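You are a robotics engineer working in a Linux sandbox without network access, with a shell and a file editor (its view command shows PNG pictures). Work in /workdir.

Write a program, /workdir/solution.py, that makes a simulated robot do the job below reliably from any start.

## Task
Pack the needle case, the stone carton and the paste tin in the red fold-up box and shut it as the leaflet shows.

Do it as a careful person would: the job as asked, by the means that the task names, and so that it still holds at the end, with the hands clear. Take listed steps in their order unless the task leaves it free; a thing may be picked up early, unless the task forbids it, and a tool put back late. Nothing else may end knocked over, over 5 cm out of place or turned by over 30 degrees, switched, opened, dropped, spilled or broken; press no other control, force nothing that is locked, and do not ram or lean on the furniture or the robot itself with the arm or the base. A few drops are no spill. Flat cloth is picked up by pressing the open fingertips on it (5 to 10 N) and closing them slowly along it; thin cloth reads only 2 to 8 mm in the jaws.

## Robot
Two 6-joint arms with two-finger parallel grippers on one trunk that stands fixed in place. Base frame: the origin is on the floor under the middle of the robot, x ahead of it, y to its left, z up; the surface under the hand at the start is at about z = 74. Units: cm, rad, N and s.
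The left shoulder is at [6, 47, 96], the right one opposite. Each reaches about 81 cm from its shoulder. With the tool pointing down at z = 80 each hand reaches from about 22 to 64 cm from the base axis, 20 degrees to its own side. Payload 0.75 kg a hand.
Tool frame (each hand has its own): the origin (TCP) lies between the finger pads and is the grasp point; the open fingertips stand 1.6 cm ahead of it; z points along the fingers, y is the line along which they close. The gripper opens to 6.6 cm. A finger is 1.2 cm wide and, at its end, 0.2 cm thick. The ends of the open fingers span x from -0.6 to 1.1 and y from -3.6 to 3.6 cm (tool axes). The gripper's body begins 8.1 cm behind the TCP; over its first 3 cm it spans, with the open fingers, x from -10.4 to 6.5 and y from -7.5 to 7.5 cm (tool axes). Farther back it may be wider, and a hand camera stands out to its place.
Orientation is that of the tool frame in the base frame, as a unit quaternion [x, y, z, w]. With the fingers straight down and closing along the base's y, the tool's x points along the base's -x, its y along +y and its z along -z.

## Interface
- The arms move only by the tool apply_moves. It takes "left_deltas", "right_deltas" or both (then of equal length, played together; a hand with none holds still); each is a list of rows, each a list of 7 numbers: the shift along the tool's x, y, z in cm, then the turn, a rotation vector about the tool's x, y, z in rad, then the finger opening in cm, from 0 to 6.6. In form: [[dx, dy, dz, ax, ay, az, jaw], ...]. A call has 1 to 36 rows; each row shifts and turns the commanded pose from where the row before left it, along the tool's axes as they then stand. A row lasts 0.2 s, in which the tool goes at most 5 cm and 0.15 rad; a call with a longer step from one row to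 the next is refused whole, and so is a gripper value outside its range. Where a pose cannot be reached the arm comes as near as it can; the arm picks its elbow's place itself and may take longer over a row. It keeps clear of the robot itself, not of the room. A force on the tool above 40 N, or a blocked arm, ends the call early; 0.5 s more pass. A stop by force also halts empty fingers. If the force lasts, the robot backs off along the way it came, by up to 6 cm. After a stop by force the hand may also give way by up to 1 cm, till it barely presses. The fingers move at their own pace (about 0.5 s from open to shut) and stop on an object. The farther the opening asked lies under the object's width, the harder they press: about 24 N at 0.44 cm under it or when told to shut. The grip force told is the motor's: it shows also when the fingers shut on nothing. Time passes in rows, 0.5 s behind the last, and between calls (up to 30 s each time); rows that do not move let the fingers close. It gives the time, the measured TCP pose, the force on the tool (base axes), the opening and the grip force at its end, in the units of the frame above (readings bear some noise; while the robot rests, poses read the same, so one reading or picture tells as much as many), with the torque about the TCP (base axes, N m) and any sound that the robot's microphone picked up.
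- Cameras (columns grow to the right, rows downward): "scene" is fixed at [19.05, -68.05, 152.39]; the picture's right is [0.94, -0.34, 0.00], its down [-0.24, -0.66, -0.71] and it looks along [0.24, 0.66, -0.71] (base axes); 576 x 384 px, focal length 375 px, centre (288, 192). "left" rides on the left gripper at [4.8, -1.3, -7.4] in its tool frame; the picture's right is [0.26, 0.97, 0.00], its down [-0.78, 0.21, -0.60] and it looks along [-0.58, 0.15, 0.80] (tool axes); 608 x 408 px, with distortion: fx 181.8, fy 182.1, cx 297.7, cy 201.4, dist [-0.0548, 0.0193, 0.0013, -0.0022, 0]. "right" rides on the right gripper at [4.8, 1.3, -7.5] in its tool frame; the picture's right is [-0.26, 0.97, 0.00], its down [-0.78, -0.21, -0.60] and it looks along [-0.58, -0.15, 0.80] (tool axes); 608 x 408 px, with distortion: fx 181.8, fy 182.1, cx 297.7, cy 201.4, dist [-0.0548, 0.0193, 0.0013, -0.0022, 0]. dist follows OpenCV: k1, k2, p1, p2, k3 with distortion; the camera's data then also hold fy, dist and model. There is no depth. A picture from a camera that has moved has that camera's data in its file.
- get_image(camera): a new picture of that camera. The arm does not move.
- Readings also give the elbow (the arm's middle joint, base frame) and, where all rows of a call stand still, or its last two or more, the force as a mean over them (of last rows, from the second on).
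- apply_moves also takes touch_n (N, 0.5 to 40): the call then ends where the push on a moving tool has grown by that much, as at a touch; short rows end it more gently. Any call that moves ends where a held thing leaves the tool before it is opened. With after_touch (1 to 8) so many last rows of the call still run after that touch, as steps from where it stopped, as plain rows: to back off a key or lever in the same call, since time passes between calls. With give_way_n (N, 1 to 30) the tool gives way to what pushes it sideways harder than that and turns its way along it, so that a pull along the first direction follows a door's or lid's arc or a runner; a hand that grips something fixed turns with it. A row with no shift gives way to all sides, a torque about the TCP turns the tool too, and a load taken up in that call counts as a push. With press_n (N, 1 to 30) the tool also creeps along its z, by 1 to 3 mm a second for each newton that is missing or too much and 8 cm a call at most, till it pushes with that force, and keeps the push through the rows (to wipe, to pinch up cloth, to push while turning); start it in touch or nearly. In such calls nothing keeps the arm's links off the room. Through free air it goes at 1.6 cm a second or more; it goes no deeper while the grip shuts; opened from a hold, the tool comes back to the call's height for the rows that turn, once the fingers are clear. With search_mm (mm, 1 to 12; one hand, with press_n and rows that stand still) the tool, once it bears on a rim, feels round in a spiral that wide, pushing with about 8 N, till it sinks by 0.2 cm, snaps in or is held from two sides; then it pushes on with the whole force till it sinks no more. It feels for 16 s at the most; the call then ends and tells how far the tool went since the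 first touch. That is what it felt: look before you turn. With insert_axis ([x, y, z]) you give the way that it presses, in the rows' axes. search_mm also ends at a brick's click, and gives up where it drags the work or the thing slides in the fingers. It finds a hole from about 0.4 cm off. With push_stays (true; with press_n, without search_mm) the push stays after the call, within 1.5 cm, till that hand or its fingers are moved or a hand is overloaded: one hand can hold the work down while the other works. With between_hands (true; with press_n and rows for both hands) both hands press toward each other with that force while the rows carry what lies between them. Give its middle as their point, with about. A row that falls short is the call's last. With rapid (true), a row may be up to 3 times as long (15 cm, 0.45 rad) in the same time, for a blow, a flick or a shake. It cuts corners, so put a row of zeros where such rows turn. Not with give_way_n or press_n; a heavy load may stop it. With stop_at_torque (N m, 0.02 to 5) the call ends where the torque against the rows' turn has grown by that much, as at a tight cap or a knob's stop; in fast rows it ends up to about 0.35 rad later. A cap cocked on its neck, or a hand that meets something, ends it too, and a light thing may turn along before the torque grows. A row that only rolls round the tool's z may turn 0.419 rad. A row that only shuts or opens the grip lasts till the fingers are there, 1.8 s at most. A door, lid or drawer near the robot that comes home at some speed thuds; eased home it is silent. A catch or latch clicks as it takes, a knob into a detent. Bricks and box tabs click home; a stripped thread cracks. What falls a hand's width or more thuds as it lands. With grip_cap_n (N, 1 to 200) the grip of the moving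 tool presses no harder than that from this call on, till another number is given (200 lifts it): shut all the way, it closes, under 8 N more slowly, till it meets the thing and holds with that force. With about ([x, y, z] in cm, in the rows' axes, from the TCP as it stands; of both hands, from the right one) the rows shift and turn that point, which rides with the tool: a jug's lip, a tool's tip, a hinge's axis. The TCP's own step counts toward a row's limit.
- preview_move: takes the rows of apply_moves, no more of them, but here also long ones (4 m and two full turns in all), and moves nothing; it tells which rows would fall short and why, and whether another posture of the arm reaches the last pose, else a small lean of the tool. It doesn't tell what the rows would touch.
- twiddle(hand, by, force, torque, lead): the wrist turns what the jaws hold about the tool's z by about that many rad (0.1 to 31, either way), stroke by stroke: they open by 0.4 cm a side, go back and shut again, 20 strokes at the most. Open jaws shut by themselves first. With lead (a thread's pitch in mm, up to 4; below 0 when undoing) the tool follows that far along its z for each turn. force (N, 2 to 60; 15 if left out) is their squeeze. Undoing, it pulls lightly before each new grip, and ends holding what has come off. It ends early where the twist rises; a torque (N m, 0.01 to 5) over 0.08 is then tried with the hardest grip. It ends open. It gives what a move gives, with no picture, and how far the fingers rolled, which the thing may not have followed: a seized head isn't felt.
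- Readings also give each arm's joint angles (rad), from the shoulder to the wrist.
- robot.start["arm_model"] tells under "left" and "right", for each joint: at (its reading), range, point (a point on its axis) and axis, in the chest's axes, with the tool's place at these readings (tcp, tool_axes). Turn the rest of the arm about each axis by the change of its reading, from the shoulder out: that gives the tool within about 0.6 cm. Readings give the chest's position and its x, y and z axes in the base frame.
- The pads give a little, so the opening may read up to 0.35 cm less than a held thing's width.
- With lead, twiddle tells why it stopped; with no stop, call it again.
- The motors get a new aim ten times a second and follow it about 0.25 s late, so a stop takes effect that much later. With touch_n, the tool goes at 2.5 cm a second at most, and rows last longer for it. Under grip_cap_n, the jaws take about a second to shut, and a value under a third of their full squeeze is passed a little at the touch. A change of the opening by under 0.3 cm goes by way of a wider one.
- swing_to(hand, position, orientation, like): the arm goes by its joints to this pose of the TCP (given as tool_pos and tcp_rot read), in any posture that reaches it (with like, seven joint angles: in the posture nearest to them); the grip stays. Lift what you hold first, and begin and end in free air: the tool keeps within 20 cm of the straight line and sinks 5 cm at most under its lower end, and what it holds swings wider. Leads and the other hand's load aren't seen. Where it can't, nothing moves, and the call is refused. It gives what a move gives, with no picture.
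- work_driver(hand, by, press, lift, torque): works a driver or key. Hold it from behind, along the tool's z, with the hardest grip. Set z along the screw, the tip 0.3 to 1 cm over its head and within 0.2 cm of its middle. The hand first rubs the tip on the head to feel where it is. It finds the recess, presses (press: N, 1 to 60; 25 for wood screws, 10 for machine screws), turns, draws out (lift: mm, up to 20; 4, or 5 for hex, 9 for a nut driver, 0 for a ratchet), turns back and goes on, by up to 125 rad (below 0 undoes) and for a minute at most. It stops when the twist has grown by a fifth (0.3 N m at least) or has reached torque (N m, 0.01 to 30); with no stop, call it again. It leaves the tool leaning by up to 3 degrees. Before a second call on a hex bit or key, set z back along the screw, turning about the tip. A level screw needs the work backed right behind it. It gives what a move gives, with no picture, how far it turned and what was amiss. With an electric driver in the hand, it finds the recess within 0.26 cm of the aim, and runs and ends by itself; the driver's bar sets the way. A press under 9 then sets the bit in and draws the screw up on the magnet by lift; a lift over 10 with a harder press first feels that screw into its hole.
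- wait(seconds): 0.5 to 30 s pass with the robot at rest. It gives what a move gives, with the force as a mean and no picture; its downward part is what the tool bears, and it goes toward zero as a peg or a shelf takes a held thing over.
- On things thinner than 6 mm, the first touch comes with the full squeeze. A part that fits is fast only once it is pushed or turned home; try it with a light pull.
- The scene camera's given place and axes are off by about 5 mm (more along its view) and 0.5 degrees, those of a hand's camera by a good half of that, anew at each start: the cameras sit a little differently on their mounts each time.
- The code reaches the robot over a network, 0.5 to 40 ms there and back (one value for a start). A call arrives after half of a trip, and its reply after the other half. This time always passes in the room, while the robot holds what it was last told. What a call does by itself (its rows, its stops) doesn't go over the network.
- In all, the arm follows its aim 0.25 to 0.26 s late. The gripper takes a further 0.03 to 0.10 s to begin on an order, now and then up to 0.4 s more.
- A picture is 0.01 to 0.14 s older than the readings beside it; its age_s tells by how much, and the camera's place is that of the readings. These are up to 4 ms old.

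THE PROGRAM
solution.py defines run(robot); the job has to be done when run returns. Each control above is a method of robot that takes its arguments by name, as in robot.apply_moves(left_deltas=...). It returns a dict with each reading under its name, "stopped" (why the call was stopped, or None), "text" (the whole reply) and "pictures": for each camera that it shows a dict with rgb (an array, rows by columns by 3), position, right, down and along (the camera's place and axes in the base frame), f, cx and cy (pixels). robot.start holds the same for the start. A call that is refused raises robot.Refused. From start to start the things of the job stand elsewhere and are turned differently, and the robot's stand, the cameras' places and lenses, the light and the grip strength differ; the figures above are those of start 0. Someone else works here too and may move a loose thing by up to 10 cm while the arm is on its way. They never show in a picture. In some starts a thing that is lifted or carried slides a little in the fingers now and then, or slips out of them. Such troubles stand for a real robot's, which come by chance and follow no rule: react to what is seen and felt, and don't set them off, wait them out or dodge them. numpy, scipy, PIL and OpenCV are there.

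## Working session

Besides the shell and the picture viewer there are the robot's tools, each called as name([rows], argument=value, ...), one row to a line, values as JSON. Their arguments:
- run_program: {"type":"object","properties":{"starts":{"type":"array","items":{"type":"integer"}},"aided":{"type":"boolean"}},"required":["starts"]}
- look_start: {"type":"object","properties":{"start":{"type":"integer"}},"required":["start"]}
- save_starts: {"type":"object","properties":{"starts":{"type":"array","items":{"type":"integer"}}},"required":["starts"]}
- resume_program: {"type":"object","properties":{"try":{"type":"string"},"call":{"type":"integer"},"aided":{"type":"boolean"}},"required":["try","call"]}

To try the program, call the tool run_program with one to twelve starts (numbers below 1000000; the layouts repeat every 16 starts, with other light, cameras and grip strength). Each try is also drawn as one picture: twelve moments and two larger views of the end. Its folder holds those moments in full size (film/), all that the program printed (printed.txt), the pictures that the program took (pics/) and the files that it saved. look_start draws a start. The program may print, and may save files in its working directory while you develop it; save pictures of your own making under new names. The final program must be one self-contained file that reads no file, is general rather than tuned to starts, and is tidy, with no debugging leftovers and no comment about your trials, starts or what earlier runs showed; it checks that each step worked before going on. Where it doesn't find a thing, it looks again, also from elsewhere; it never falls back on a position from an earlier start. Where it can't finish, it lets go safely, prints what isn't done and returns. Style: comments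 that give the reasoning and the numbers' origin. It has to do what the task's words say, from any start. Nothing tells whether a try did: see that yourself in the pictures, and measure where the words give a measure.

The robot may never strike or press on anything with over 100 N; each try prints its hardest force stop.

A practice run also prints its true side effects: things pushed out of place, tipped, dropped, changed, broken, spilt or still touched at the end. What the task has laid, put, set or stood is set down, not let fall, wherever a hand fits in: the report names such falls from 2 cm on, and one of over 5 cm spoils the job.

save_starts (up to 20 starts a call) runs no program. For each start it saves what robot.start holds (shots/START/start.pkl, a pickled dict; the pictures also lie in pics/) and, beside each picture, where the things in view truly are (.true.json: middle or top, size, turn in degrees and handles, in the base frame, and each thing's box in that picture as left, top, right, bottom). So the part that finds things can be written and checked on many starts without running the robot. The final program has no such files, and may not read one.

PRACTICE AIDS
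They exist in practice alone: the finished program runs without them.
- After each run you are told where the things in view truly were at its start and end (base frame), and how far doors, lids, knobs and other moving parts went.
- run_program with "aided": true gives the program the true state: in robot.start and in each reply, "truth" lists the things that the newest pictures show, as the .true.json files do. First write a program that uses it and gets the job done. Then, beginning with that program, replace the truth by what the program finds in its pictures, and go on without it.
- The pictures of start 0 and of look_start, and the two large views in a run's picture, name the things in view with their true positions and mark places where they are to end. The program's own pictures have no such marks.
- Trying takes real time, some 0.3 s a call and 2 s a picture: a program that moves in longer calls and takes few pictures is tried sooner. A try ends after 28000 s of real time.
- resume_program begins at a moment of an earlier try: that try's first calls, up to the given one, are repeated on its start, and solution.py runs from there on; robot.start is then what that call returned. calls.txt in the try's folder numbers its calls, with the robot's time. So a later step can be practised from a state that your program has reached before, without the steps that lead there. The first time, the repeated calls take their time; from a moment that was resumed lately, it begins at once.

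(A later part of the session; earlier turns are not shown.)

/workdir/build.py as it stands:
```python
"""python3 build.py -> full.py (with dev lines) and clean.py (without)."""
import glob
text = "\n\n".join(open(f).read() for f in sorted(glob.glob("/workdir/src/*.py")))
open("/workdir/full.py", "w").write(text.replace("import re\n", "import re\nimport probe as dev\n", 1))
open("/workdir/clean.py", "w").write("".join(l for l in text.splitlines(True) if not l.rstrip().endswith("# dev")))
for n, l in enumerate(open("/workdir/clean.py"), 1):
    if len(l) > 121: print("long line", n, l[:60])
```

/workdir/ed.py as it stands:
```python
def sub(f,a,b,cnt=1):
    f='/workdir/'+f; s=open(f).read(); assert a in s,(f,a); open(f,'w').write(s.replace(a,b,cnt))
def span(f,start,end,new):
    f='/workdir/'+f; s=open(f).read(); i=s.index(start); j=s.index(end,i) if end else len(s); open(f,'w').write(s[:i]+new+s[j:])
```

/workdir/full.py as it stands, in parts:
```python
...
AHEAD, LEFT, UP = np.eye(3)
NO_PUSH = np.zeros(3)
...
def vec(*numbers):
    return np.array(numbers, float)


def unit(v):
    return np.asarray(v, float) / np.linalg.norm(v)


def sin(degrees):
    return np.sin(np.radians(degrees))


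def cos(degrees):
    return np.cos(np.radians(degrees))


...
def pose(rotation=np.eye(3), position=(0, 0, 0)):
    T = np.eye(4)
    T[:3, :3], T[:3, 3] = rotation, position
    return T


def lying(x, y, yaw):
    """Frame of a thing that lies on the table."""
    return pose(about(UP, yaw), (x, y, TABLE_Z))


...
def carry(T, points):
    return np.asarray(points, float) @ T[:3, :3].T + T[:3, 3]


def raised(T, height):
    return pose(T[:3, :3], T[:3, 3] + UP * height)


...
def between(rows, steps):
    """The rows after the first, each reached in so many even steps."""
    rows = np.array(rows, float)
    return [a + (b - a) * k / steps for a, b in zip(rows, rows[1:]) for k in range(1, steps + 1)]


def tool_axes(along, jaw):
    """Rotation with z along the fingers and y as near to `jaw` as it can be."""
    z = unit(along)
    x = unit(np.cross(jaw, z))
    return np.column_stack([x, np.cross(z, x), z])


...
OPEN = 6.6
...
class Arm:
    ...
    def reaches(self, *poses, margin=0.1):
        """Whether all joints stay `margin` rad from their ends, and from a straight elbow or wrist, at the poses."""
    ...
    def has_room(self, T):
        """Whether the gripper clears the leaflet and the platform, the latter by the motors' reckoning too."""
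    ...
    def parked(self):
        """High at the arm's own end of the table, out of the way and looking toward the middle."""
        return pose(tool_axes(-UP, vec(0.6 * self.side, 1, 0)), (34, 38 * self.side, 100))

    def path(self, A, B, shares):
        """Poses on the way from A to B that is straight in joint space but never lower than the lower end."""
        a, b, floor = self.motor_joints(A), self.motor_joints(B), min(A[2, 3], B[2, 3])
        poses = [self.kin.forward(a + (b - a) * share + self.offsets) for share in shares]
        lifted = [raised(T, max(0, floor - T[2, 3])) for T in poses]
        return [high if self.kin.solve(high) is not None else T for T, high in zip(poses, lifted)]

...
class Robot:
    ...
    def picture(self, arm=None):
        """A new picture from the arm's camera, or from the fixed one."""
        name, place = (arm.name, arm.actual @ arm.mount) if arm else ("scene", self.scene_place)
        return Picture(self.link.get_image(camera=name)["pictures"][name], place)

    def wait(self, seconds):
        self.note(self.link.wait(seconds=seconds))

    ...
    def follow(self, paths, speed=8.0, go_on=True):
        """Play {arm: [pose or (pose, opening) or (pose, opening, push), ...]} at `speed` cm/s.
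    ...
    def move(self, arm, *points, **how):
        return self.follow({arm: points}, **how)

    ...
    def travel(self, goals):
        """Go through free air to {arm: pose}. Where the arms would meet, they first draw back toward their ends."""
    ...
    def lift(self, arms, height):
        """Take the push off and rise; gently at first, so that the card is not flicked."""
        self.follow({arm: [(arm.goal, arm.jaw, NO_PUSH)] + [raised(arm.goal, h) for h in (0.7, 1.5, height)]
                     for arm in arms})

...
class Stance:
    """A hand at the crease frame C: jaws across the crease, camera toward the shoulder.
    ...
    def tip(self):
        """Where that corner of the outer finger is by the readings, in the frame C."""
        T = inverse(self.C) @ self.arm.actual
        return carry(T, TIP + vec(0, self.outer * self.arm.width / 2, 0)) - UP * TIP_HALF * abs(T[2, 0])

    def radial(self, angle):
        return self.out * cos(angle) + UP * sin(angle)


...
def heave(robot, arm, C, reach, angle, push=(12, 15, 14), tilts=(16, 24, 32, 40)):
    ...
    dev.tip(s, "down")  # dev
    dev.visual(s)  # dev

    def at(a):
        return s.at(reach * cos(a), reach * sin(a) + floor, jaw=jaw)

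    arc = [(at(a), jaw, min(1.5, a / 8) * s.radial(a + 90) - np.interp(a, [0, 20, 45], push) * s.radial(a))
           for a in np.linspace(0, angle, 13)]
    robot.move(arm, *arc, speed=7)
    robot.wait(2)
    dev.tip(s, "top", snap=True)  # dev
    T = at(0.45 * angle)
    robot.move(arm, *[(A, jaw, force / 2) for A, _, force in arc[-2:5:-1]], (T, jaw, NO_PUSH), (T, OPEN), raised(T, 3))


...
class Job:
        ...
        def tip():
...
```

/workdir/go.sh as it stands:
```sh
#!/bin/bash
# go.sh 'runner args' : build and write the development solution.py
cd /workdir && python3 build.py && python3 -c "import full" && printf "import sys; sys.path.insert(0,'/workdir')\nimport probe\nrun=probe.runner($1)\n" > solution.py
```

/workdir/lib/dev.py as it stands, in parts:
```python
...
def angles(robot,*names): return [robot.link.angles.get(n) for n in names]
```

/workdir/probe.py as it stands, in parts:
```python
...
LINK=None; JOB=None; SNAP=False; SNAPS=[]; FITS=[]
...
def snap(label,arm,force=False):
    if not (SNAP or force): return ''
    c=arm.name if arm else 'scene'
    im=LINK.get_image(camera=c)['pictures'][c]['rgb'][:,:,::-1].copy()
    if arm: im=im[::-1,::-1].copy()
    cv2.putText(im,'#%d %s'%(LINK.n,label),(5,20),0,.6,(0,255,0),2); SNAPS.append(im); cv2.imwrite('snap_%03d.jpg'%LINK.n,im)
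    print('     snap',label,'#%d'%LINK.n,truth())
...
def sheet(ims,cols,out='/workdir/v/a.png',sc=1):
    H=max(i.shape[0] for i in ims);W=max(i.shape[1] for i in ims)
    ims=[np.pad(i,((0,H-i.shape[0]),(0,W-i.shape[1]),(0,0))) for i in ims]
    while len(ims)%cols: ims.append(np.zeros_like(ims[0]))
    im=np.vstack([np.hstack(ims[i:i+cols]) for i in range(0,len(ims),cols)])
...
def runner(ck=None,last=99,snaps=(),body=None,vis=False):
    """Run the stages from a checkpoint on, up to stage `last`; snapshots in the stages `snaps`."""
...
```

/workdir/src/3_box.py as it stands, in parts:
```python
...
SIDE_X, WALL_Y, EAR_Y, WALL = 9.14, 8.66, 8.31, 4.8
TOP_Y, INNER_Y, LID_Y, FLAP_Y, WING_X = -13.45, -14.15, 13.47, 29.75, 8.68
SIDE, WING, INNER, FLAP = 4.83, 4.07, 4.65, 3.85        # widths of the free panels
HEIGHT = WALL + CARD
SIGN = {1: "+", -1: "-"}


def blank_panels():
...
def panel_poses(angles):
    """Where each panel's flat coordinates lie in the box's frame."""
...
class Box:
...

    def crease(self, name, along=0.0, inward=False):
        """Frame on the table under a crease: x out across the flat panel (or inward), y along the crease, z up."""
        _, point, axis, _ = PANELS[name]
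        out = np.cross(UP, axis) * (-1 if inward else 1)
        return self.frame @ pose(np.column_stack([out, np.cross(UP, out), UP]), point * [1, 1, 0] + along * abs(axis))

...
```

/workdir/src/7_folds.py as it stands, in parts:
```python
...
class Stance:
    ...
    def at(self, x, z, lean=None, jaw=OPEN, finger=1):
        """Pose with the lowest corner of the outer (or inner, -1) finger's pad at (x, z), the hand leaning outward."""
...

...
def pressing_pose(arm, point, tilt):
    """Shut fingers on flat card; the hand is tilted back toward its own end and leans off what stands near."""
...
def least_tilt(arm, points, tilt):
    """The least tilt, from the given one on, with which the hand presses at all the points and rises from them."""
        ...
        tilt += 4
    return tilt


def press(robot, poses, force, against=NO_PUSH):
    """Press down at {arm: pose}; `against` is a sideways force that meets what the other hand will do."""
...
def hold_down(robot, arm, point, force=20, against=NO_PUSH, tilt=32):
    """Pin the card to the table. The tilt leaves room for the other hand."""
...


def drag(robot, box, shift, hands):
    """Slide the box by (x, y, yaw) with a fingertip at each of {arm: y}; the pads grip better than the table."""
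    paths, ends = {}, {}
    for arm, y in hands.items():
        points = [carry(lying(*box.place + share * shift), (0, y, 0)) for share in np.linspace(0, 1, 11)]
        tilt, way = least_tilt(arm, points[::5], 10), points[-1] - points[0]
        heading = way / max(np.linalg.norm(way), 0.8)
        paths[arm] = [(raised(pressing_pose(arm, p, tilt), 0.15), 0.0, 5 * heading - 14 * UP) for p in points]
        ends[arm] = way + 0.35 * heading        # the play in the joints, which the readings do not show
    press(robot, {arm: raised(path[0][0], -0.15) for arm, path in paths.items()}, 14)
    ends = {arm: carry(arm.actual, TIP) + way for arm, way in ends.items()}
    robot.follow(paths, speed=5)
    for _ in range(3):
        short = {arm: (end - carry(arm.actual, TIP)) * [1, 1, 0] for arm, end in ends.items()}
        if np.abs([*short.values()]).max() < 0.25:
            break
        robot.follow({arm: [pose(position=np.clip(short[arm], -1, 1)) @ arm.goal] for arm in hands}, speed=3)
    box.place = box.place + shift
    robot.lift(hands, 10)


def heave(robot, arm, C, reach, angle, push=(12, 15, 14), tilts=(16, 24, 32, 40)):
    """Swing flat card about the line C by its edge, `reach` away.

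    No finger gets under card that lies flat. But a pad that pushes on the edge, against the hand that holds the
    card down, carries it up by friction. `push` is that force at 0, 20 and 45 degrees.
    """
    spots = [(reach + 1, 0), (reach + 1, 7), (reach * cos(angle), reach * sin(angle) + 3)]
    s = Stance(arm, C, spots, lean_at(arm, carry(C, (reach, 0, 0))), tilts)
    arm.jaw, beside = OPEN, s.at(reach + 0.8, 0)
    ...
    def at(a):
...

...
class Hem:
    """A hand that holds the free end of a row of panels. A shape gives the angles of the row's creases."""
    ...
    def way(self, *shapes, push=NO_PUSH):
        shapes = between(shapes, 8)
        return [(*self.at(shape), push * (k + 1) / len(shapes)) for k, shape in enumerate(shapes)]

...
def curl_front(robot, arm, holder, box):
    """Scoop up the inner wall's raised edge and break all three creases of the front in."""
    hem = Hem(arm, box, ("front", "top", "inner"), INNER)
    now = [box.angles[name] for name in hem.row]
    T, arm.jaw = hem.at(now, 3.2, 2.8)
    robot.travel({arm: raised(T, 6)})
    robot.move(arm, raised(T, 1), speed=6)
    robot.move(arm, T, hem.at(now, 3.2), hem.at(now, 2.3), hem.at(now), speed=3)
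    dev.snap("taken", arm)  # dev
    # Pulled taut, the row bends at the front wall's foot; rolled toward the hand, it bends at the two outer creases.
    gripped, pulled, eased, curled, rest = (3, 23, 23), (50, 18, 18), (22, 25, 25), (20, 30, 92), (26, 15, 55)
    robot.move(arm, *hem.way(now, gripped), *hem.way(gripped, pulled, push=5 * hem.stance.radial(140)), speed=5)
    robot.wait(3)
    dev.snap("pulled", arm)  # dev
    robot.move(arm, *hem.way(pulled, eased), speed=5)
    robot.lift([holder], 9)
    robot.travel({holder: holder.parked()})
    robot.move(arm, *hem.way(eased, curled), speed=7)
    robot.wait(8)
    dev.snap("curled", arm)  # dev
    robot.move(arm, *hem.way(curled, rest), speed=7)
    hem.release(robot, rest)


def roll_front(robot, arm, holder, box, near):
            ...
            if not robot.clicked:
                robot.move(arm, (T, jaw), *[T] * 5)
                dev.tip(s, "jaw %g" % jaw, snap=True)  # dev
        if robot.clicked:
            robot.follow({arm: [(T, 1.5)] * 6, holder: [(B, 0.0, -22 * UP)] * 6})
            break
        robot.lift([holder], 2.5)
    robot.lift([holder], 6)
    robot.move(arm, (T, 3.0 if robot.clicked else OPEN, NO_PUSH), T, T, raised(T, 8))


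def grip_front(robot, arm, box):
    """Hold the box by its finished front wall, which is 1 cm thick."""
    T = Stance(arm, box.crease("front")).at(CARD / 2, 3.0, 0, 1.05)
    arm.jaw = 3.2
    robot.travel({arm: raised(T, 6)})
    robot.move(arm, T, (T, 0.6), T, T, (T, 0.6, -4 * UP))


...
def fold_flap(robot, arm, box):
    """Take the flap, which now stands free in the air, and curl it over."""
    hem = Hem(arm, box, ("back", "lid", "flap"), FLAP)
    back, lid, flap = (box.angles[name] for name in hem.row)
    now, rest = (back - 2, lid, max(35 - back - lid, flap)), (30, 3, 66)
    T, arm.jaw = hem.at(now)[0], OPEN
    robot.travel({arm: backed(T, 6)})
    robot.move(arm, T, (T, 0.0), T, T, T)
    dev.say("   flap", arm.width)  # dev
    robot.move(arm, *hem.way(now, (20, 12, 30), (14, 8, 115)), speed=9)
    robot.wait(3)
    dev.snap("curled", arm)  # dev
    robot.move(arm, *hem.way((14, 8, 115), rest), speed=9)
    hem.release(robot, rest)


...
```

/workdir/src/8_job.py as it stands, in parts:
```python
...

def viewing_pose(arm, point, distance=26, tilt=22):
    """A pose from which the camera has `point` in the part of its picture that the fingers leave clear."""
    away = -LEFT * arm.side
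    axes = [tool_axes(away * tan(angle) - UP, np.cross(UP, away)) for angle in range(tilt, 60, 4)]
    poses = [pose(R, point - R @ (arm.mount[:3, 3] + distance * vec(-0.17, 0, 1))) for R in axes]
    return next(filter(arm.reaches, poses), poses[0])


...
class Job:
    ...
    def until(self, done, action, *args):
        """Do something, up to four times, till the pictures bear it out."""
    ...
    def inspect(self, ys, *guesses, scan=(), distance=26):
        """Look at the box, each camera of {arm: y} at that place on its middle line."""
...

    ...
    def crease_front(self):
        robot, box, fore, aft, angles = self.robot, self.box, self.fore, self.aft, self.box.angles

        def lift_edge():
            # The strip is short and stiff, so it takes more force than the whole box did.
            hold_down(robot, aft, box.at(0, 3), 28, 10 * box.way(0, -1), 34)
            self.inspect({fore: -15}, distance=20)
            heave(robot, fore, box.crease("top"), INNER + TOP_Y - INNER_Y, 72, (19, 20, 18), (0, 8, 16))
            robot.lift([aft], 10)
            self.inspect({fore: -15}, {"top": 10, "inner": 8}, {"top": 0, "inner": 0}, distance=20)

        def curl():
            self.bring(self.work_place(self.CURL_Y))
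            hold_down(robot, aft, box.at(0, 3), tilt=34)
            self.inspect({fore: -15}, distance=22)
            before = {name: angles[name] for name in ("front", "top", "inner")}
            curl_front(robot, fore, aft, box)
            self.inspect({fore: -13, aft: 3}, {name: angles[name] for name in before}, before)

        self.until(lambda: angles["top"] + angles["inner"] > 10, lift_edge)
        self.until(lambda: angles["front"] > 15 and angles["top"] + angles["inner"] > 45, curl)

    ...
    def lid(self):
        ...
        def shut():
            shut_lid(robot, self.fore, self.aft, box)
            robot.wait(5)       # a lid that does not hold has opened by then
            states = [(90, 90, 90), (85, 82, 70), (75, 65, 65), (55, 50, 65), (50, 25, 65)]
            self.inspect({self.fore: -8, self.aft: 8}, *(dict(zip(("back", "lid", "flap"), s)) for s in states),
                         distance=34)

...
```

View /workdir/start0/pics/000_scene.png

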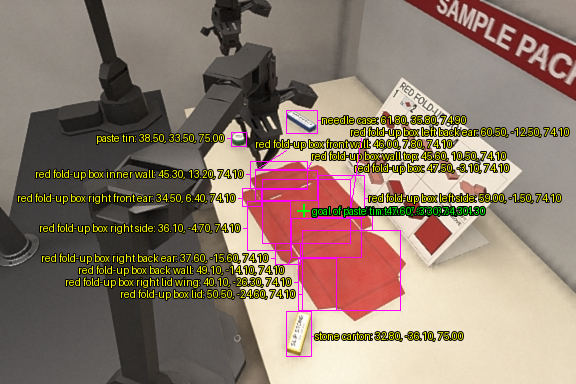

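```bash
cd /workdir && cat > solution.py <<'E'
import sys; sys.path.insert(0,'/workdir')
import probe, full as F, numpy as np, cv2
from full import *
def body(job):
    robot,box,fore,aft=job.robot,job.box,job.fore,job.aft
    print(job.foot)
    robot.travel({fore:fore.parked(),aft:aft.parked()})
    ims=[]
    for y,z in ((-14,84),(-4,84),(-14,91),(-4,91)):
        gaze=unit(vec(1,0.15,-0.5))
        for tw in (0,):
            R=tool_axes(gaze,vec(0,1,0))
            target=vec(job.foot+6,y,z)
            T=pose(R,target-R@(aft.mount[:3,3]+15*vec(-0.25,0,1)))
            print(T[:3,3],aft.reaches(T),aft.has_room(T))
            if aft.reaches(T) and aft.has_room(T):
                robot.travel({aft:T}); p=robot.picture(aft); ims.append(np.clip(p.rgb,0,255).astype(np.uint8)[::-1,::-1,::-1])
    probe.sheet(ims,2)
run=probe.runner(ck='062_start16/ck_4.pkl',body=body)
E
python3 - <<'E'
import probe,glob,cv2
fs=sorted(glob.glob('runs/002_start0/pics/0[01]*_right.png'))
probe.sheet([cv2.imread(f) for f in fs[1:7]],3,out='/workdir/v/b.png')
E
```

```text
(no output)
```

View /workdir/v/b.png

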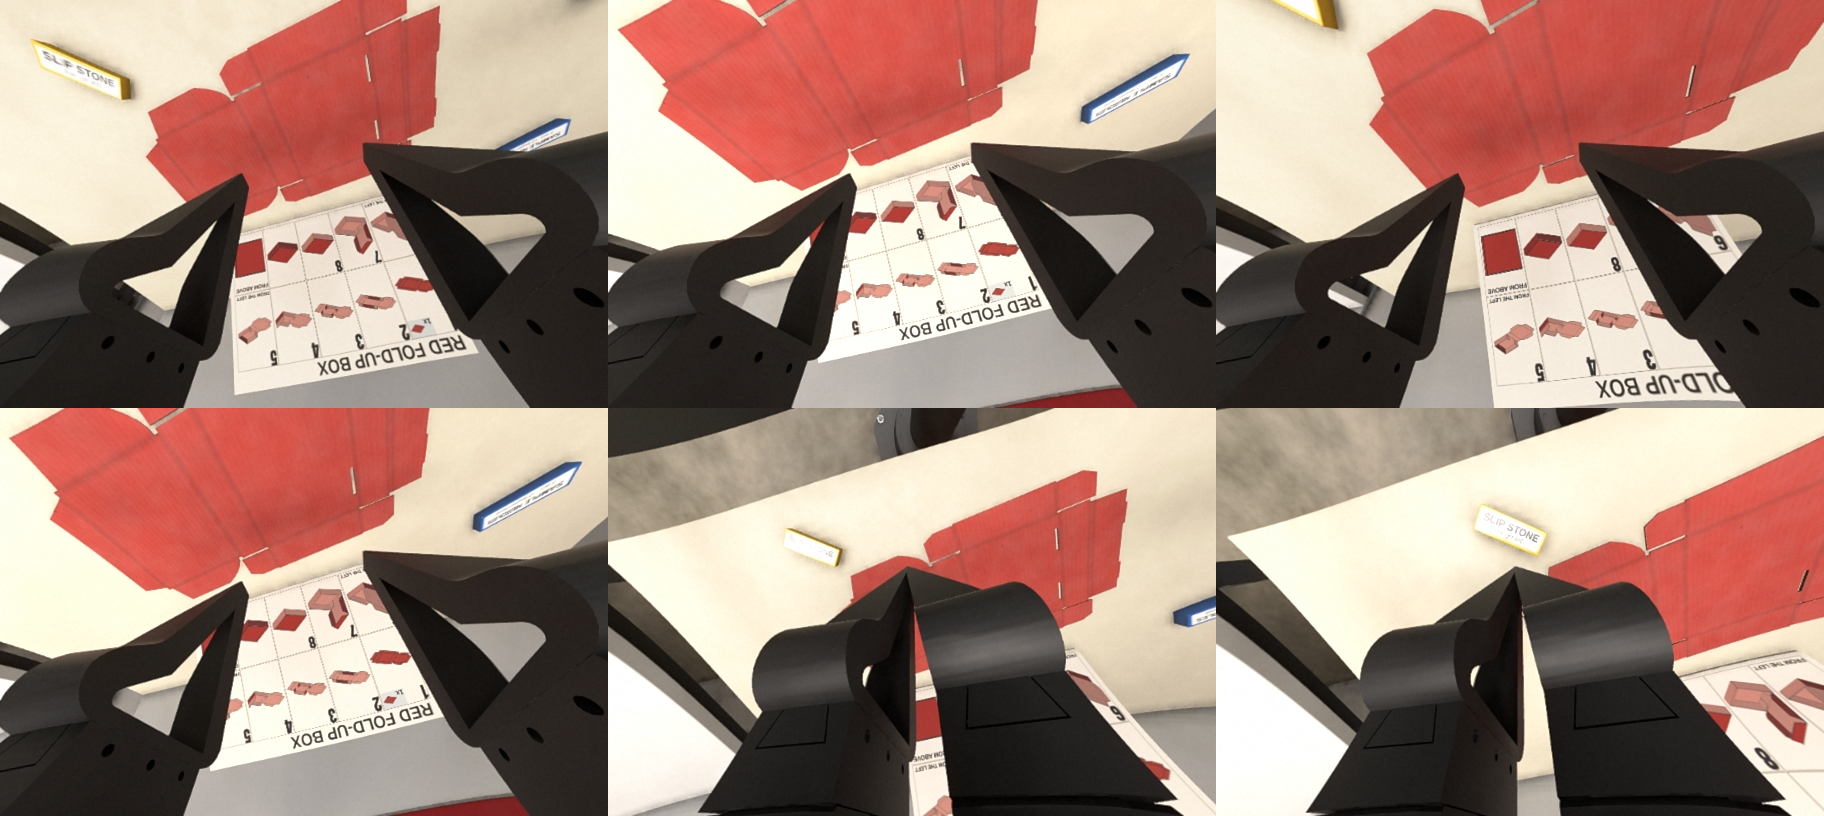

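resume_program(try="062_start16", call=199)

```text
start 16: the program ran to its end; ended at 444 s after 9 calls; force stops 0; side effects: none; picture: runs/067_start16/film.png
truly, at the start (base frame, cm): needle case middle [61.8, 35.8, 74.9], turned -69.0 degrees; red fold-up box inside top [47.6, -3.3, 74.3], turned -172.0 degrees; stone carton middle [32.8, -36.1, 75.0], turned 52.0 degrees; paste tin middle [38.5, 33.5, 75.0], turned -27.0 degrees; red fold-up box middle [47.5, -3.1, 74.1], turned -172.0 degrees; red fold-up box right side middle [36.1, -4.7, 74.1], turned to 0.0 degrees (shut 90.0, open 0.0); red fold-up box right back ear middle [37.6, -15.6, 74.1], turned to 0.0 degrees (shut 90.0, open 0.0); red fold-up box right front ear middle [34.5, 6.4, 74.1], turned to -0.0 degrees (shut 90.0, open 0.0); red fold-up box back wall middle [49.1, -14.1, 74.1], turned to -0.0 degrees (shut 90.0, open 0.0); red fold-up box front wall middle [46.0, 7.8, 74.1], turned to -0.0 degrees (shut 90.0, open 0.0); red fold-up box right lid wing middle [40.1, -26.3, 74.1], turned to 0.0 degrees (shut 90.0, open 0.0); red fold-up box wall top middle [45.6, 10.5, 74.1], turned to -0.0 degrees (shut 90.0, open 0.0); red fold-up box inner wall middle [45.3, 13.2, 74.1], turned to 0.0 degrees (shut 90.0, open 0.0); red fold-up box lid middle [50.5, -24.6, 74.1], turned to 0.0 degrees (shut 90.0, open 0.0); red fold-up box left side middle [59.0, -1.5, 74.1], turned to 0.0 degrees (shut 90.0, open 0.0); red fold-up box left back ear middle [60.5, -12.5, 74.1], turned to 0.0 degrees (shut 90.0, open 0.0)
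truly, at the end (base frame, cm): needle case middle [61.8, 35.8, 74.9], turned -69.0 degrees; red fold-up box inside top [38.1, 0.2, 74.3], turned -180.0 degrees; stone carton middle [33.3, -39.6, 75.0], turned 0.0 degrees; paste tin middle [38.0, 42.6, 75.0], turned -27.0 degrees; red fold-up box middle [38.1, 0.3, 74.2], turned -180.0 degrees; leaflet middle [76.9, -10.2, 87.3], turned -88.0 degrees; red fold-up box left side middle [47.6, 0.4, 76.5], turned to 81.9 degrees (shut 90.0, open 0.0); red fold-up box left back ear middle [44.9, -7.8, 76.9], turned to 92.7 degrees (shut 90.0, open 0.0); red fold-up box left lid wing middle [48.7, -21.6, 74.2], turned to 1.1 degrees (shut 90.0, open 0.0); red fold-up box left front ear middle [44.7, 9.4, 76.9], turned to 76.0 degrees (shut 90.0, open 0.0); red fold-up box inner wall middle [38.0, 16.9, 74.2], turned to -0.0 degrees (shut 90.0, open 0.0); red fold-up box back wall middle [38.1, -10.7, 74.2], turned to -0.1 degrees (shut 90.0, open 0.0); red fold-up box wall top middle [38.0, 14.2, 74.2], turned to 0.4 degrees (shut 90.0, open 0.0); red fold-up box right front ear middle [31.4, 9.3, 76.9], turned to 77.7 degrees (shut 90.0, open 0.0); red fold-up box front wall middle [38.0, 11.4, 74.1], turned to 0.0 degrees (shut 90.0, open 0.0); red fold-up box lid middle [38.1, -21.3, 74.1], turned to 0.1 degrees (shut 90.0, open 0.0)
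truly, parts that move: red fold-up box right side turns from 90 (shut) to 0 (open) degrees: 0 at the start, 0 to 0 on the way, 0 at the end; red fold-up box right back ear turns from 90 (shut) to 0 (open) degrees: 0 at the start, 0 to 91.7 on the way, 91.7 at the end; red fold-up box right front ear turns from 90 (shut) to 0 (open) degrees: -0 at the start, -0 to 77.7 on the way, 77.7 at the end; red fold-up box back wall turns from 90 (shut) to 0 (open) degrees: -0 at the start, -0.1 to -0 on the way, -0.1 at the end; red fold-up box front wall turns from 90 (shut) to 0 (open) degrees: -0 at the start, -0 to -0 on the way, 0 at the end; red fold-up box right lid wing turns from 90 (shut) to 0 (open) degrees: 0 at the start, 0 to 1 on the way, 1 at the end; red fold-up box wall top turns from 90 (shut) to 0 (open) degrees: -0 at the start, -0 to 0.4 on the way, 0.4 at the end; red fold-up box inner wall turns from 90 (shut) to 0 (open) degrees: 0 at the start, 0 to 0 on the way, -0 at the end
ok
```

View /workdir/v/a.png

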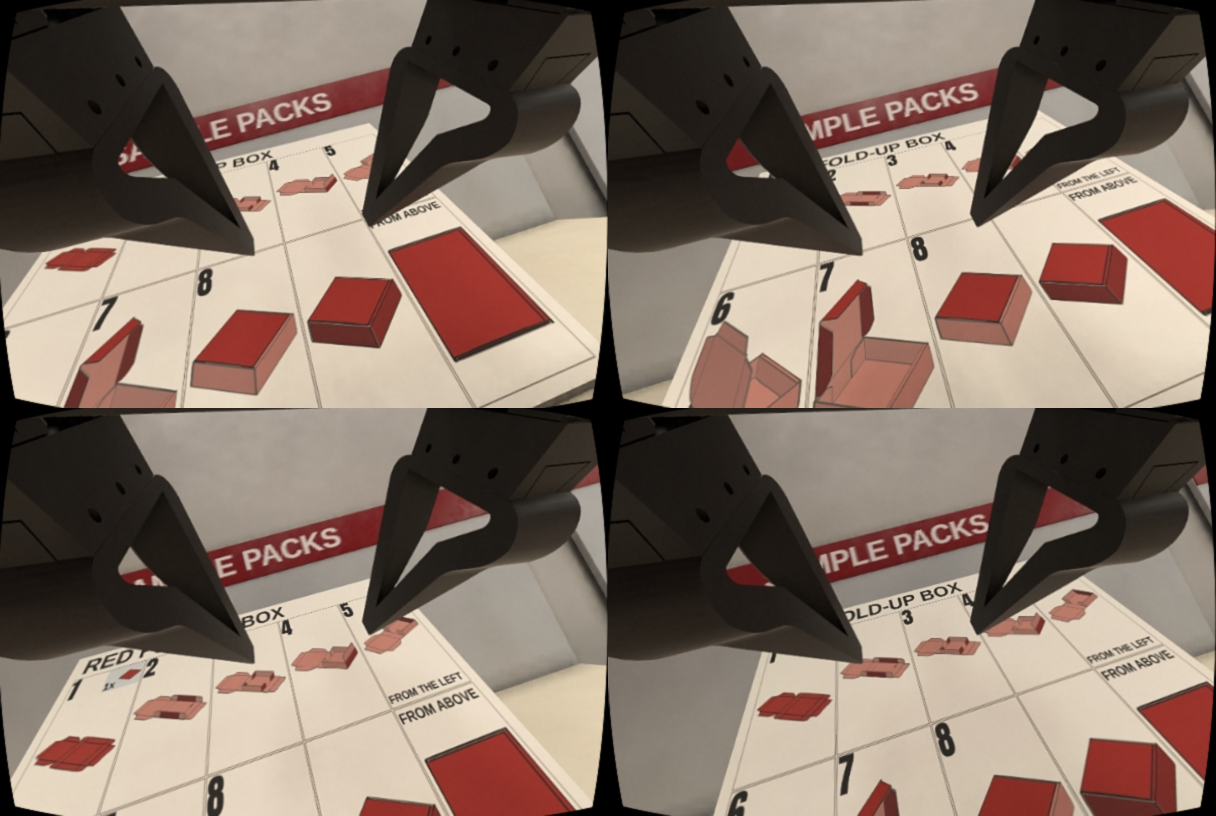

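```bash
cd /workdir && mkdir -p old && cp -r src old/src_wings_first && python3 - <<'E'
from ed import *
span('src/8_job.py','        def lift_edge():','        def curl():','''        def lift_edge():
            # This row is shorter than the box is wide, so it takes more force than tipping the box did.
            hold_down(robot, aft, box.at(0, 3), 28, 10 * box.way(0, -1), 34)
            self.inspect({fore: -15}, distance=20)
            heave(robot, fore, box.crease("front"), INNER - INNER_Y - WALL_Y, 58, (19, 19, 16), (0, 8, 16))
            robot.lift([aft], 10)
            self.inspect({fore: -15}, *shapes(FRONT_ROW, (9, 5, 0), (16, 6, 2), (0, 0, 0)), distance=20)

''')
sub('src/8_job.py','self.until(lambda: angles["top"] + angles["inner"] > 10, lift_edge)','self.until(lambda: box.height("inner", 0, INNER_Y - INNER) > 0.9, lift_edge)')
sub('src/8_job.py','''            before = {name: angles[name] for name in ("front", "top", "inner")}
            curl_front(robot, fore, aft, box)
            self.inspect({fore: -13, aft: 3}, {name: angles[name] for name in before}, before)
''','''            before = [angles[name] for name in FRONT_ROW]
            curl_front(robot, fore, aft, box)
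            self.inspect({fore: -13, aft: 3}, *shapes(FRONT_ROW, (24, 12, 58), before))
''')
sub('src/8_job.py','def viewing_pose(','''def shapes(row, *angles):
    """Guesses for a row of creases."""
    return [dict(zip(row, shape)) for shape in angles]


def viewing_pose(''')
sub('src/8_job.py','''            self.inspect({self.fore: -8, self.aft: 8}, *(dict(zip(("back", "lid", "flap"), s)) for s in states),
                         distance=34)''','''            self.inspect({self.fore: -8, self.aft: 8}, *shapes(BACK_ROW, *states), distance=34)''')
sub('src/3_box.py','SIGN = {1: "+", -1: "-"}\n','SIGN = {1: "+", -1: "-"}\nFRONT_ROW, BACK_ROW = ("front", "top", "inner"), ("back", "lid", "flap")\n')
sub('src/3_box.py','''    def crease(self''','''    def height(self, name, x, y):
        """How far that point of a panel now is above the table."""
        return carry(panel_poses(self.angles)[name], (x, y, 0))[2]

    def crease(self''')
sub('src/7_folds.py','Hem(arm, box, ("front", "top", "inner"), INNER)','Hem(arm, box, FRONT_ROW, INNER)')
sub('src/7_folds.py','Hem(arm, box, ("back", "lid", "flap"), FLAP)','Hem(arm, box, BACK_ROW, FLAP)')
sub('src/7_folds.py','    shapes = between(shapes, 8)','    shapes = between(shapes, 8)')
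# drag
span('src/7_folds.py','def drag(','def heave(','''def drag(robot, box, shift, hands):
    """Slide the box by (x, y, yaw) with a fingertip at each of {arm: y}; the pads grip better than the table."""
    paths, ends = {}, {}
    for arm, y in hands.items():
        # A hand works best 32 to 45 cm out, so it may press up to 6 cm off the box's middle line.
        aside = np.clip(np.clip(box.at(0, y)[0], 32, 45) - box.at(0, y)[0], -6, 6) * np.sign(box.way(1, 0)[0])
        points = [carry(lying(*box.place + share * shift), (aside, y, 0)) for share in np.linspace(0, 1, 11)]
        tilt, way = least_tilt(arm, points[::5], 10), points[-1] - points[0]
        heading = way / max(np.linalg.norm(way), 0.8)
        paths[arm] = [(raised(pressing_pose(arm, p, tilt), 0.15), 0.0, 5 * heading - 14 * UP) for p in points]
        ends[arm] = way + 0.35 * heading        # the play in the joints, which the readings do not show
    press(robot, {arm: raised(path[0][0], -0.15) for arm, path in paths.items()}, 14)
    ends = np.array([carry(arm.actual, TIP) + way for arm, way in ends.items()])
    robot.follow(paths, speed=5)
    line = unit((ends[0] - ends[1]) * [1, 1, 0])
    for _ in range(3):
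        short = (ends - [carry(arm.actual, TIP) for arm in hands]) * [1, 1, 0]
        short -= np.outer((short - short.mean(axis=0)) @ line, line)       # the card between the hands is rigid
        if np.abs(short).max() < 0.25:
            break
        robot.follow({arm: [pose(position=np.clip(s, -1, 1)) @ arm.goal] for arm, s in zip(hands, short)}, speed=3)
    box.place = box.place + shift
    robot.lift(hands, 10)


''')
sub('src/7_folds.py','''    robot.move(arm, (T, 3.0 if robot.clicked else OPEN, NO_PUSH), T, T, raised(T, 8))
''','''    robot.move(arm, (T, 3.0 if robot.clicked else OPEN, NO_PUSH), T, T, raised(T, 8))
    if robot.clicked:
        dev.snap("clicked", arm)  # dev
        # The tabs click a little before they are fully home.
        robot.travel({holder: holder.parked()})
        hold_down(robot, arm, box.at(0, -EAR_Y, WALL), 26, tilt=0)
        robot.wait(3)
        dev.snap("pressed", arm)  # dev
        robot.lift([arm], 7)
''')
E
grep -n "shapes" src/7_folds.py | head -20
./go.sh "ck='062_start16/ck_4.pkl',last=5,snaps=(4,5)"
```

```text
245:    def way(self, *shapes, push=NO_PUSH):
246:        shapes = between(shapes, 8)
247:        return [(*self.at(shape), push * (k + 1) / len(shapes)) for k, shape in enumerate(shapes)]
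408:    shapes = [(50, 10, 13, 68, 0), (62, 28, 11, 66, 1), (72, 38, 7.5, 65, 5.5), (80, 40, 5.8, 65, OPEN)]
409:    shapes = [(back, lid, 13.3, 68, 0)] + [shape for shape in shapes[:-1] if shape[0] > back] + shapes[-1:]
410:    robot.move(aft_arm, *[under_lid(*shape) for shape in between(shapes, 4)])
420:    shapes = [(19, 16, 6.2), (19, 20, 4.7), (19, 31, 3.4), (18, 45, 2.6)]
421:    robot.move(fore_arm, *[on_lid(*shape) for shape in between(shapes, 4)], speed=4)
```

resume_program(try="062_start16", call=199, aided=true)

```text
start 16: the program ran to its end; ended at 662 s after 111 calls; force stops 0; side effects: none; picture: runs/068_start16/film.png
truly, at the start (base frame, cm): needle case middle [61.8, 35.8, 74.9], turned -69.0 degrees; red fold-up box inside top [47.6, -3.3, 74.3], turned -172.0 degrees; stone carton middle [32.8, -36.1, 75.0], turned 52.0 degrees; paste tin middle [38.5, 33.5, 75.0], turned -27.0 degrees; red fold-up box middle [47.5, -3.1, 74.1], turned -172.0 degrees; red fold-up box right side middle [36.1, -4.7, 74.1], turned to 0.0 degrees (shut 90.0, open 0.0); red fold-up box right back ear middle [37.6, -15.6, 74.1], turned to 0.0 degrees (shut 90.0, open 0.0); red fold-up box right front ear middle [34.5, 6.4, 74.1], turned to -0.0 degrees (shut 90.0, open 0.0); red fold-up box back wall middle [49.1, -14.1, 74.1], turned to -0.0 degrees (shut 90.0, open 0.0); red fold-up box front wall middle [46.0, 7.8, 74.1], turned to -0.0 degrees (shut 90.0, open 0.0); red fold-up box right lid wing middle [40.1, -26.3, 74.1], turned to 0.0 degrees (shut 90.0, open 0.0); red fold-up box wall top middle [45.6, 10.5, 74.1], turned to -0.0 degrees (shut 90.0, open 0.0); red fold-up box inner wall middle [45.3, 13.2, 74.1], turned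 to 0.0 degrees (shut 90.0, open 0.0); red fold-up box lid middle [50.5, -24.6, 74.1], turned to 0.0 degrees (shut 90.0, open 0.0); red fold-up box left side middle [59.0, -1.5, 74.1], turned to 0.0 degrees (shut 90.0, open 0.0); red fold-up box left back ear middle [60.5, -12.5, 74.1], turned to 0.0 degrees (shut 90.0, open 0.0)
truly, at the end (base frame, cm): needle case middle [61.8, 35.8, 74.9], turned -69.0 degrees; red fold-up box inside top [38.8, 2.9, 74.3], turned 179.0 degrees; stone carton middle [33.3, -39.6, 75.0], turned 0.0 degrees; paste tin middle [38.0, 42.6, 75.0], turned -27.0 degrees; red fold-up box middle [38.8, 3.1, 74.2], turned 179.0 degrees; red fold-up box wall top middle [39.0, 11.4, 79.0], turned to 88.6 degrees (shut 90.0, open 0.0); red fold-up box left back ear middle [45.1, -5.3, 76.6], turned to 92.0 degrees (shut 90.0, open 0.0); red fold-up box front wall middle [39.0, 11.8, 76.6], turned to 89.4 degrees (shut 90.0, open 0.0); red fold-up box right back ear middle [32.2, -5.1, 76.6], turned to 90.6 degrees (shut 90.0, open 0.0); red fold-up box inner wall middle [39.0, 11.0, 76.6], turned to 90.6 degrees (shut 90.0, open 0.0); red fold-up box back wall middle [38.6, -8.0, 74.2], turned to -0.0 degrees (shut 90.0, open 0.0); red fold-up box left side middle [48.0, 2.9, 76.6], turned to 89.2 degrees (shut 90.0, open 0.0); red fold-up box right side middle [29.6, 3.3, 76.6], turned to 89.2 degrees (shut 90.0, open 0.0); red fold-up box lid middle [38.4, -18.5, 74.1], turned to 0.0 degrees (shut 90.0, open 0.0); red fold-up box left lid wing middle [48.9, -19.1, 74.2], turned to 1.0 degrees (shut 90.0, open 0.0); red fold-up box right lid wing middle [27.8, -18.7, 74.2], turned to 0.9 degrees (shut 90.0, open 0.0)
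truly, parts that move: red fold-up box right side turns from 90 (shut) to 0 (open) degrees: 0 at the start, 0 to 89.2 on the way, 89.2 at the end; red fold-up box right back ear turns from 90 (shut) to 0 (open) degrees: 0 at the start, 0 to 91.7 on the way, 90.6 at the end; red fold-up box right front ear turns from 90 (shut) to 0 (open) degrees: -0 at the start, -0 to 90 on the way, 89.6 at the end; red fold-up box back wall turns from 90 (shut) to 0 (open) degrees: -0 at the start, -0.5 to 0.2 on the way, -0 at the end; red fold-up box front wall turns from 90 (shut) to 0 (open) degrees: -0 at the start, -0 to 90.5 on the way, 89.4 at the end; red fold-up box right lid wing turns from 90 (shut) to 0 (open) degrees: 0 at the start, 0 to 1 on the way, 0.9 at the end; red fold-up box wall top turns from 90 (shut) to 0 (open) degrees: -0 at the start, -0 to 90.1 on the way, 88.6 at the end; red fold-up box inner wall turns from 90 (shut) to 0 (open) degrees: 0 at the start, -0.2 to 122.2 on the way, 90.6 at the end
ok
```

```bash
cd /workdir && cut -c1-190 runs/068_start16/log.txt
```

```text
STAGE 4 crease the front wall #199 t=433 real 0
  LOOK #203 t=440 votes 162/5 at [ 38.1   1.  180.4] err 0.0 0.6 0 | s+ 84(84) be+ 93(92) fe+ 79(78) s- 83(82) be- 94(93) fe- 75(76)
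    . above [11.12  0.19  1.3 ] w 6.58 F [-2. -3.  2.] tilt 0
    . low [10.97  0.13  0.06] w 6.58 F [ 0. -1. 14.] tilt 0
    . edge [10.05  0.33 -0.01] w 4.21 F [ 5.  2. 16.] tilt 0
    . down [ 9.91 -0.1   0.07] w 4.37 F [13.  2. -4.] tilt 0
    . top [5.36 0.89 7.31] w 4.11 F [6. 6. 0.] tilt 0
     snap top #211 
  LOOK #215 t=467 votes 181/2 at [ 38.2   0.9 180.1] err 0.2 0.7 0 | front 4(-0) inner -4(1)
NOT DONE lift_edge ()
  LOOK #219 t=473 votes 161/6 at [ 38.2   1.  180.2] err 0.2 0.7 0 | front 4(-0) top -3(1) inner -4(1)
    . above [11.05  0.28  1.41] w 6.6 F [-1. -1.  3.] tilt 0
    . low [11.04  0.24  0.05] w 6.6 F [-1.  0. 21.] tilt 0
    . edge [10.09  0.16  0.06] w 4.06 F [ 5.  3. 17.] tilt 0
    . down [ 9.86 -0.25  0.05] w 4.19 F [13.  1. -4.] tilt 0
    . top [5.96 0.6  7.1 ] w 4.03 F [8. 3. 2.] tilt 0
     snap top #227 front=31 top=25 inner=13
  LOOK #231 t=500 votes 133/3 at [ 37.9   0.7 180.7] err 0.2 0.6 1 | front 13(10) top 2(8) inner 2(-0)
  LOOK #240 t=514 votes 201/34 at [ 38.7   8.4 179.9] err 0.3 0.7 -0 | top 2(8?)
  LOOK #244 t=523 votes 112/6 at [ 38.4   8.1 180.1] err 0.1 0.5 0 | top 2(8)
     snap taken #248 
     snap pulled #251 s+=81 fe+=82 front=56 top=20 inner=9 s-=79 fe-=80
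     snap curled #257 fe+=78 front=19 top=38 inner=85 fe-=76
  LOOK #262 t=568 votes 297/12 at [ 38.2   8.5 180.6] err 0.0 0.6 1 | front 22(23) top 13(20) inner 58(49)
CHECKPOINT 5 call 262
STAGE 5 lock the front wall #262 t=568 real 189
  LOOK #271 t=582 votes 214/35 at [ 38.8   3.3 180.5] err 0.3 0.7 0 | top 13(20?) inner 58(49)
  LOOK #280 t=603 votes 93/9 at [ 38.5   3.2 180.8] err 0.2 0.6 1 | top 13(20) inner 58(49) s- 87(87)
    . up [0.66 0.09 3.8 ] w 6.6 F [ 2. -2.  3.] tilt 0
     snap up #284 fe+=87 front=78 s-=80 fe-=87
    . over [0.27 0.65 3.28] w 3.64 F [ 2.  3. 14.] tilt 0
     snap over #286 s+=83 fe+=89 front=88 top=30 inner=98 s-=83 fe-=89
    . squeeze [0.56 1.05 1.65] w 3.12 F [-1.  3. 16.] tilt 0
    . squeeze [-0.14 -0.06  1.65] w 1.22 F [ 3.  0. -4.] tilt 0
    . home [0.09 0.33 1.72] w 1.2 F [-9. -7. -0.] tilt 0
     snap home #290 s+=88 front=90 top=54 inner=120 s-=88
    . jaw 0 [0.37 0.02 1.77] w 0.86 F [-3. -4. -0.] tilt 0
     snap jaw 0 #295 top=72 inner=108
   [296 t=634] ['heard: click, click']
    . jaw 1.3 [0.56 0.02 1.85] w 1.25 F [-4. -4. -3.] tilt 0
     snap jaw 1.3 #297 top=82 inner=98
     snap clicked #301 top=87 inner=92
     snap pressed #306 top=90 inner=90
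  LOOK #310 t=662 votes 315/4 at [ 38.9   3.6 179.2] err 0.1 0.5 0 | 
CHECKPOINT 6 call 310
END #310 t=662 real 304
```

```bash
cd /workdir && python3 - <<'E'
from ed import *
sub('src/7_folds.py','''    robot.move(arm, *arc, speed=7)
''','''    robot.move(arm, *arc[:6], speed=1.6)       # till the card has given way, a jerk would let the edge slip
    dev.tip(s, "mid", snap=True)  # dev
    robot.move(arm, *arc[6:], speed=7)
''')
E
python3 build.py; cat > t6.py <<'E'
import sys; sys.path.insert(0,'/workdir')
import probe, full as F, numpy as np
from full import *
def body(job):
    robot,box,fore,aft=job.robot,job.box,job.fore,job.aft
    hold_down(robot, aft, box.at(0, 3), 28, 10 * box.way(0, -1), 34)
    job.inspect({fore: -15}, distance=20)
    heave(robot, fore, box.crease("front"), INNER - INNER_Y - WALL_Y, 58, (19, 19, 16), (0, 8, 16))
run=probe.runner(ck='062_start16/ck_4.pkl',body=body)
E
cp t6.py solution.py
```

```text
(no output)
```

resume_program(try="062_start16", call=199, aided=true)

```text
start 16: the program ran to its end; ended at 462 s after 15 calls; force stops 0; side effects: sampler is still touched; picture: runs/069_start16/film.png
truly, at the start (base frame, cm): needle case middle [61.8, 35.8, 74.9], turned -69.0 degrees; red fold-up box inside top [47.6, -3.3, 74.3], turned -172.0 degrees; stone carton middle [32.8, -36.1, 75.0], turned 52.0 degrees; paste tin middle [38.5, 33.5, 75.0], turned -27.0 degrees; red fold-up box middle [47.5, -3.1, 74.1], turned -172.0 degrees; red fold-up box right side middle [36.1, -4.7, 74.1], turned to 0.0 degrees (shut 90.0, open 0.0); red fold-up box right back ear middle [37.6, -15.6, 74.1], turned to 0.0 degrees (shut 90.0, open 0.0); red fold-up box right front ear middle [34.5, 6.4, 74.1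], turned to -0.0 degrees (shut 90.0, open 0.0); red fold-up box back wall middle [49.1, -14.1, 74.1], turned to -0.0 degrees (shut 90.0, open 0.0); red fold-up box front wall middle [46.0, 7.8, 74.1], turned to -0.0 degrees (shut 90.0, open 0.0); red fold-up box right lid wing middle [40.1, -26.3, 74.1], turned to 0.0 degrees (shut 90.0, open 0.0); red fold-up box wall top middle [45.6, 10.5, 74.1], turned to -0.0 degrees (shut 90.0, open 0.0); red fold-up box inner wall middle [45.3, 13.2, 74.1], turned to 0.0 degrees (shut 90.0, open 0.0); red fold-up box lid middle [50.5, -24.6, 74.1], turned to 0.0 degrees (shut 90.0, open 0.0); red fold-up box left side middle [59.0, -1.5, 74.1], turned to 0.0 degrees (shut 90.0, open 0.0); red fold-up box left back ear middle [60.5, -12.5, 74.1], turned to 0.0 degrees (shut 90.0, open 0.0)
truly, at the end (base frame, cm): needle case middle [61.8, 35.8, 74.9], turned -69.0 degrees; red fold-up box inside top [38.1, -0.1, 74.3], turned 179.0 degrees; stone carton middle [33.3, -39.6, 75.0], turned 0.0 degrees; paste tin middle [38.0, 42.6, 75.0], turned -27.0 degrees; red fold-up box middle [38.1, 0.1, 74.1], turned 179.0 degrees; red fold-up box back wall middle [37.9, -11.0, 74.1], turned to 0.1 degrees (shut 90.0, open 0.0); red fold-up box right back ear middle [31.2, -8.1, 76.8], turned to 91.6 degrees (shut 90.0, open 0.0); red fold-up box left back ear middle [44.8, -8.2, 76.9], turned to 92.6 degrees (shut 90.0, open 0.0); red fold-up box inner wall middle [38.3, 16.6, 74.2], turned to 0.2 degrees (shut 90.0, open 0.0); red fold-up box wall top middle [38.3, 13.9, 74.2], turned to 0.1 degrees (shut 90.0, open 0.0); red fold-up box right side middle [28.7, 0.2, 76.5], turned to 83.5 degrees (shut 90.0, open 0.0); red fold-up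 box left side middle [47.6, -0.1, 76.5], turned to 81.9 degrees (shut 90.0, open 0.0); red fold-up box front wall middle [38.2, 11.2, 74.2], turned to 0.0 degrees (shut 90.0, open 0.0); red fold-up box left front ear middle [44.9, 9.0, 76.9], turned to 76.0 degrees (shut 90.0, open 0.0); red fold-up box right front ear middle [31.6, 9.1, 76.9], turned to 77.6 degrees (shut 90.0, open 0.0); red fold-up box lid middle [37.8, -21.5, 74.2], turned to -0.1 degrees (shut 90.0, open 0.0)
truly, parts that move: red fold-up box right side turns from 90 (shut) to 0 (open) degrees: 0 at the start, 0 to 83.5 on the way, 83.5 at the end; red fold-up box right back ear turns from 90 (shut) to 0 (open) degrees: 0 at the start, 0 to 91.7 on the way, 91.6 at the end; red fold-up box right front ear turns from 90 (shut) to 0 (open) degrees: -0 at the start, -0 to 77.7 on the way, 77.6 at the end; red fold-up box back wall turns from 90 (shut) to 0 (open) degrees: -0 at the start, -0.1 to 0.1 on the way, 0.1 at the end; red fold-up box front wall turns from 90 (shut) to 0 (open) degrees: -0 at the start, -0 to 0.3 on the way, 0 at the end; red fold-up box right lid wing turns from 90 (shut) to 0 (open) degrees: 0 at the start, 0 to 0 on the way, 0 at the end; red fold-up box wall top turns from 90 (shut) to 0 (open) degrees: -0 at the start, -0.1 to 0.4 on the way, 0.1 at the end; red fold-up box inner wall turns from 90 (shut) to 0 (open) degrees: 0 at the start, -0.2 to 0.2 on the way, 0.2 at the end
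ok
```

```bash
cd /workdir && cut -c1-190 runs/069_start16/log.txt
```

```text
  LOOK #203 t=439 votes 164/6 at [ 38.2   0.9 180.6] err 0.2 0.6 1 | s+ 83(84) be+ 93(92) fe+ 79(78) s- 83(82) be- 93(93) fe- 75(76)
    . above [11.26  0.15  1.35] w 6.58 F [-1. -2.  3.] tilt 0
    . low [10.83  0.18  0.08] w 6.58 F [ 1. -1. 16.] tilt 0
    . edge [10.    0.12  0.12] w 4.5 F [5. 1. 8.] tilt 0
    . down [ 9.74 -0.35  0.11] w 4.63 F [10. -2. -4.] tilt 0
    . mid [8.15 0.54 3.84] w 4.42 F [ 2.  0. -5.] tilt 0
     snap mid #210 
    . top [5.42 0.85 7.21] w 4.42 F [6. 6. 1.] tilt 0
     snap top #213 
END #214 t=462 real 31
```

```bash
cd /workdir && cat > t6.py <<'E'
import sys; sys.path.insert(0,'/workdir')
import probe, full as F, numpy as np
from full import *
def trial(robot, arm, C, reach, push, down, tilt, past=0.4, lean=6):
    s = Stance(arm, C, (), lean, (tilt,))
    arm.jaw, beside = OPEN, s.at(reach + 0.8, 0)
    robot.travel({arm: raised(beside, 8)})
    robot.move(arm, raised(beside, 2.6), raised(beside, 2), raised(beside, 1.5))
    x = reach + 0.8 + 0.8 * (reach + 0.8 - s.tip()[0])
    robot.move(arm, s.at(x, 1.3), s.at(x, 0.8), s.at(x, 0.1), (s.at(x, 0), OPEN, -5 * UP), speed=3)
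    out=[]
    def note():
        f=s.C[:3,:3].T@probe.LINK.last[arm.name+'_wrist_force']; t=s.tip(); out.append('%.2f %.2f F%.0f/%.0f'%(t[0],t[2],f[0],f[2]))
    floor, jaw = s.tip()[2], float(np.clip(OPEN - 2 * (s.tip()[0] - reach + past), 3.2, 5.6)); note()
    robot.move(arm, *[(s.at(x - (OPEN - w) / 2, floor, jaw=w), w, -4 * UP) for w in np.linspace(OPEN, jaw, 4)[1:]]); note()
    T = s.at(reach, floor, jaw=jaw)
    robot.move(arm, (T, jaw, -5 * s.out - 5 * UP), (T, jaw, -push * s.out - down * UP), speed=3); note()
    def at(a):
        return s.at(reach * cos(a), reach * sin(a) + floor, jaw=jaw)
    arc = [(at(a), jaw, min(1.5, a / 8) * s.radial(a + 90) - push * s.radial(a)) for a in (0,4,7)]
    robot.move(arm, *arc, speed=7); note()
    probe.LINK.get_image(camera=arm.name); A=probe.LINK.angles
    z=carry(panel_poses(A)['inner'],(0,INNER_Y-INNER,0))[2]
    print(push,down,tilt,past,' | '.join(out),'edge z %.2f slip %.2f'%(z,s.tip()[2]-floor-z))
    robot.move(arm,(at(3),jaw,-push/2*s.out),(at(2),jaw,NO_PUSH),(at(2),OPEN),raised(at(2),3))
def body(job):
    robot,box,fore,aft=job.robot,job.box,job.fore,job.aft
    hold_down(robot, aft, box.at(0, 3), 28, 10 * box.way(0, -1), 34)
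    for k in range(3):
      for v in ((19,12,0),(19,3,0),(13,9,0),(13,9,18),(13,3,18)):
        job.inspect({fore: -15}, distance=20)
        print({k:round(probe.LINK.angles[k],1) for k in FRONT_ROW},end=' ')
        trial(robot, fore, box.crease("front"), INNER - INNER_Y - WALL_Y, *v)
run=probe.runner(ck='062_start16/ck_4.pkl',body=body)
E
cp t6.py solution.py
```

```text
(no output)
```

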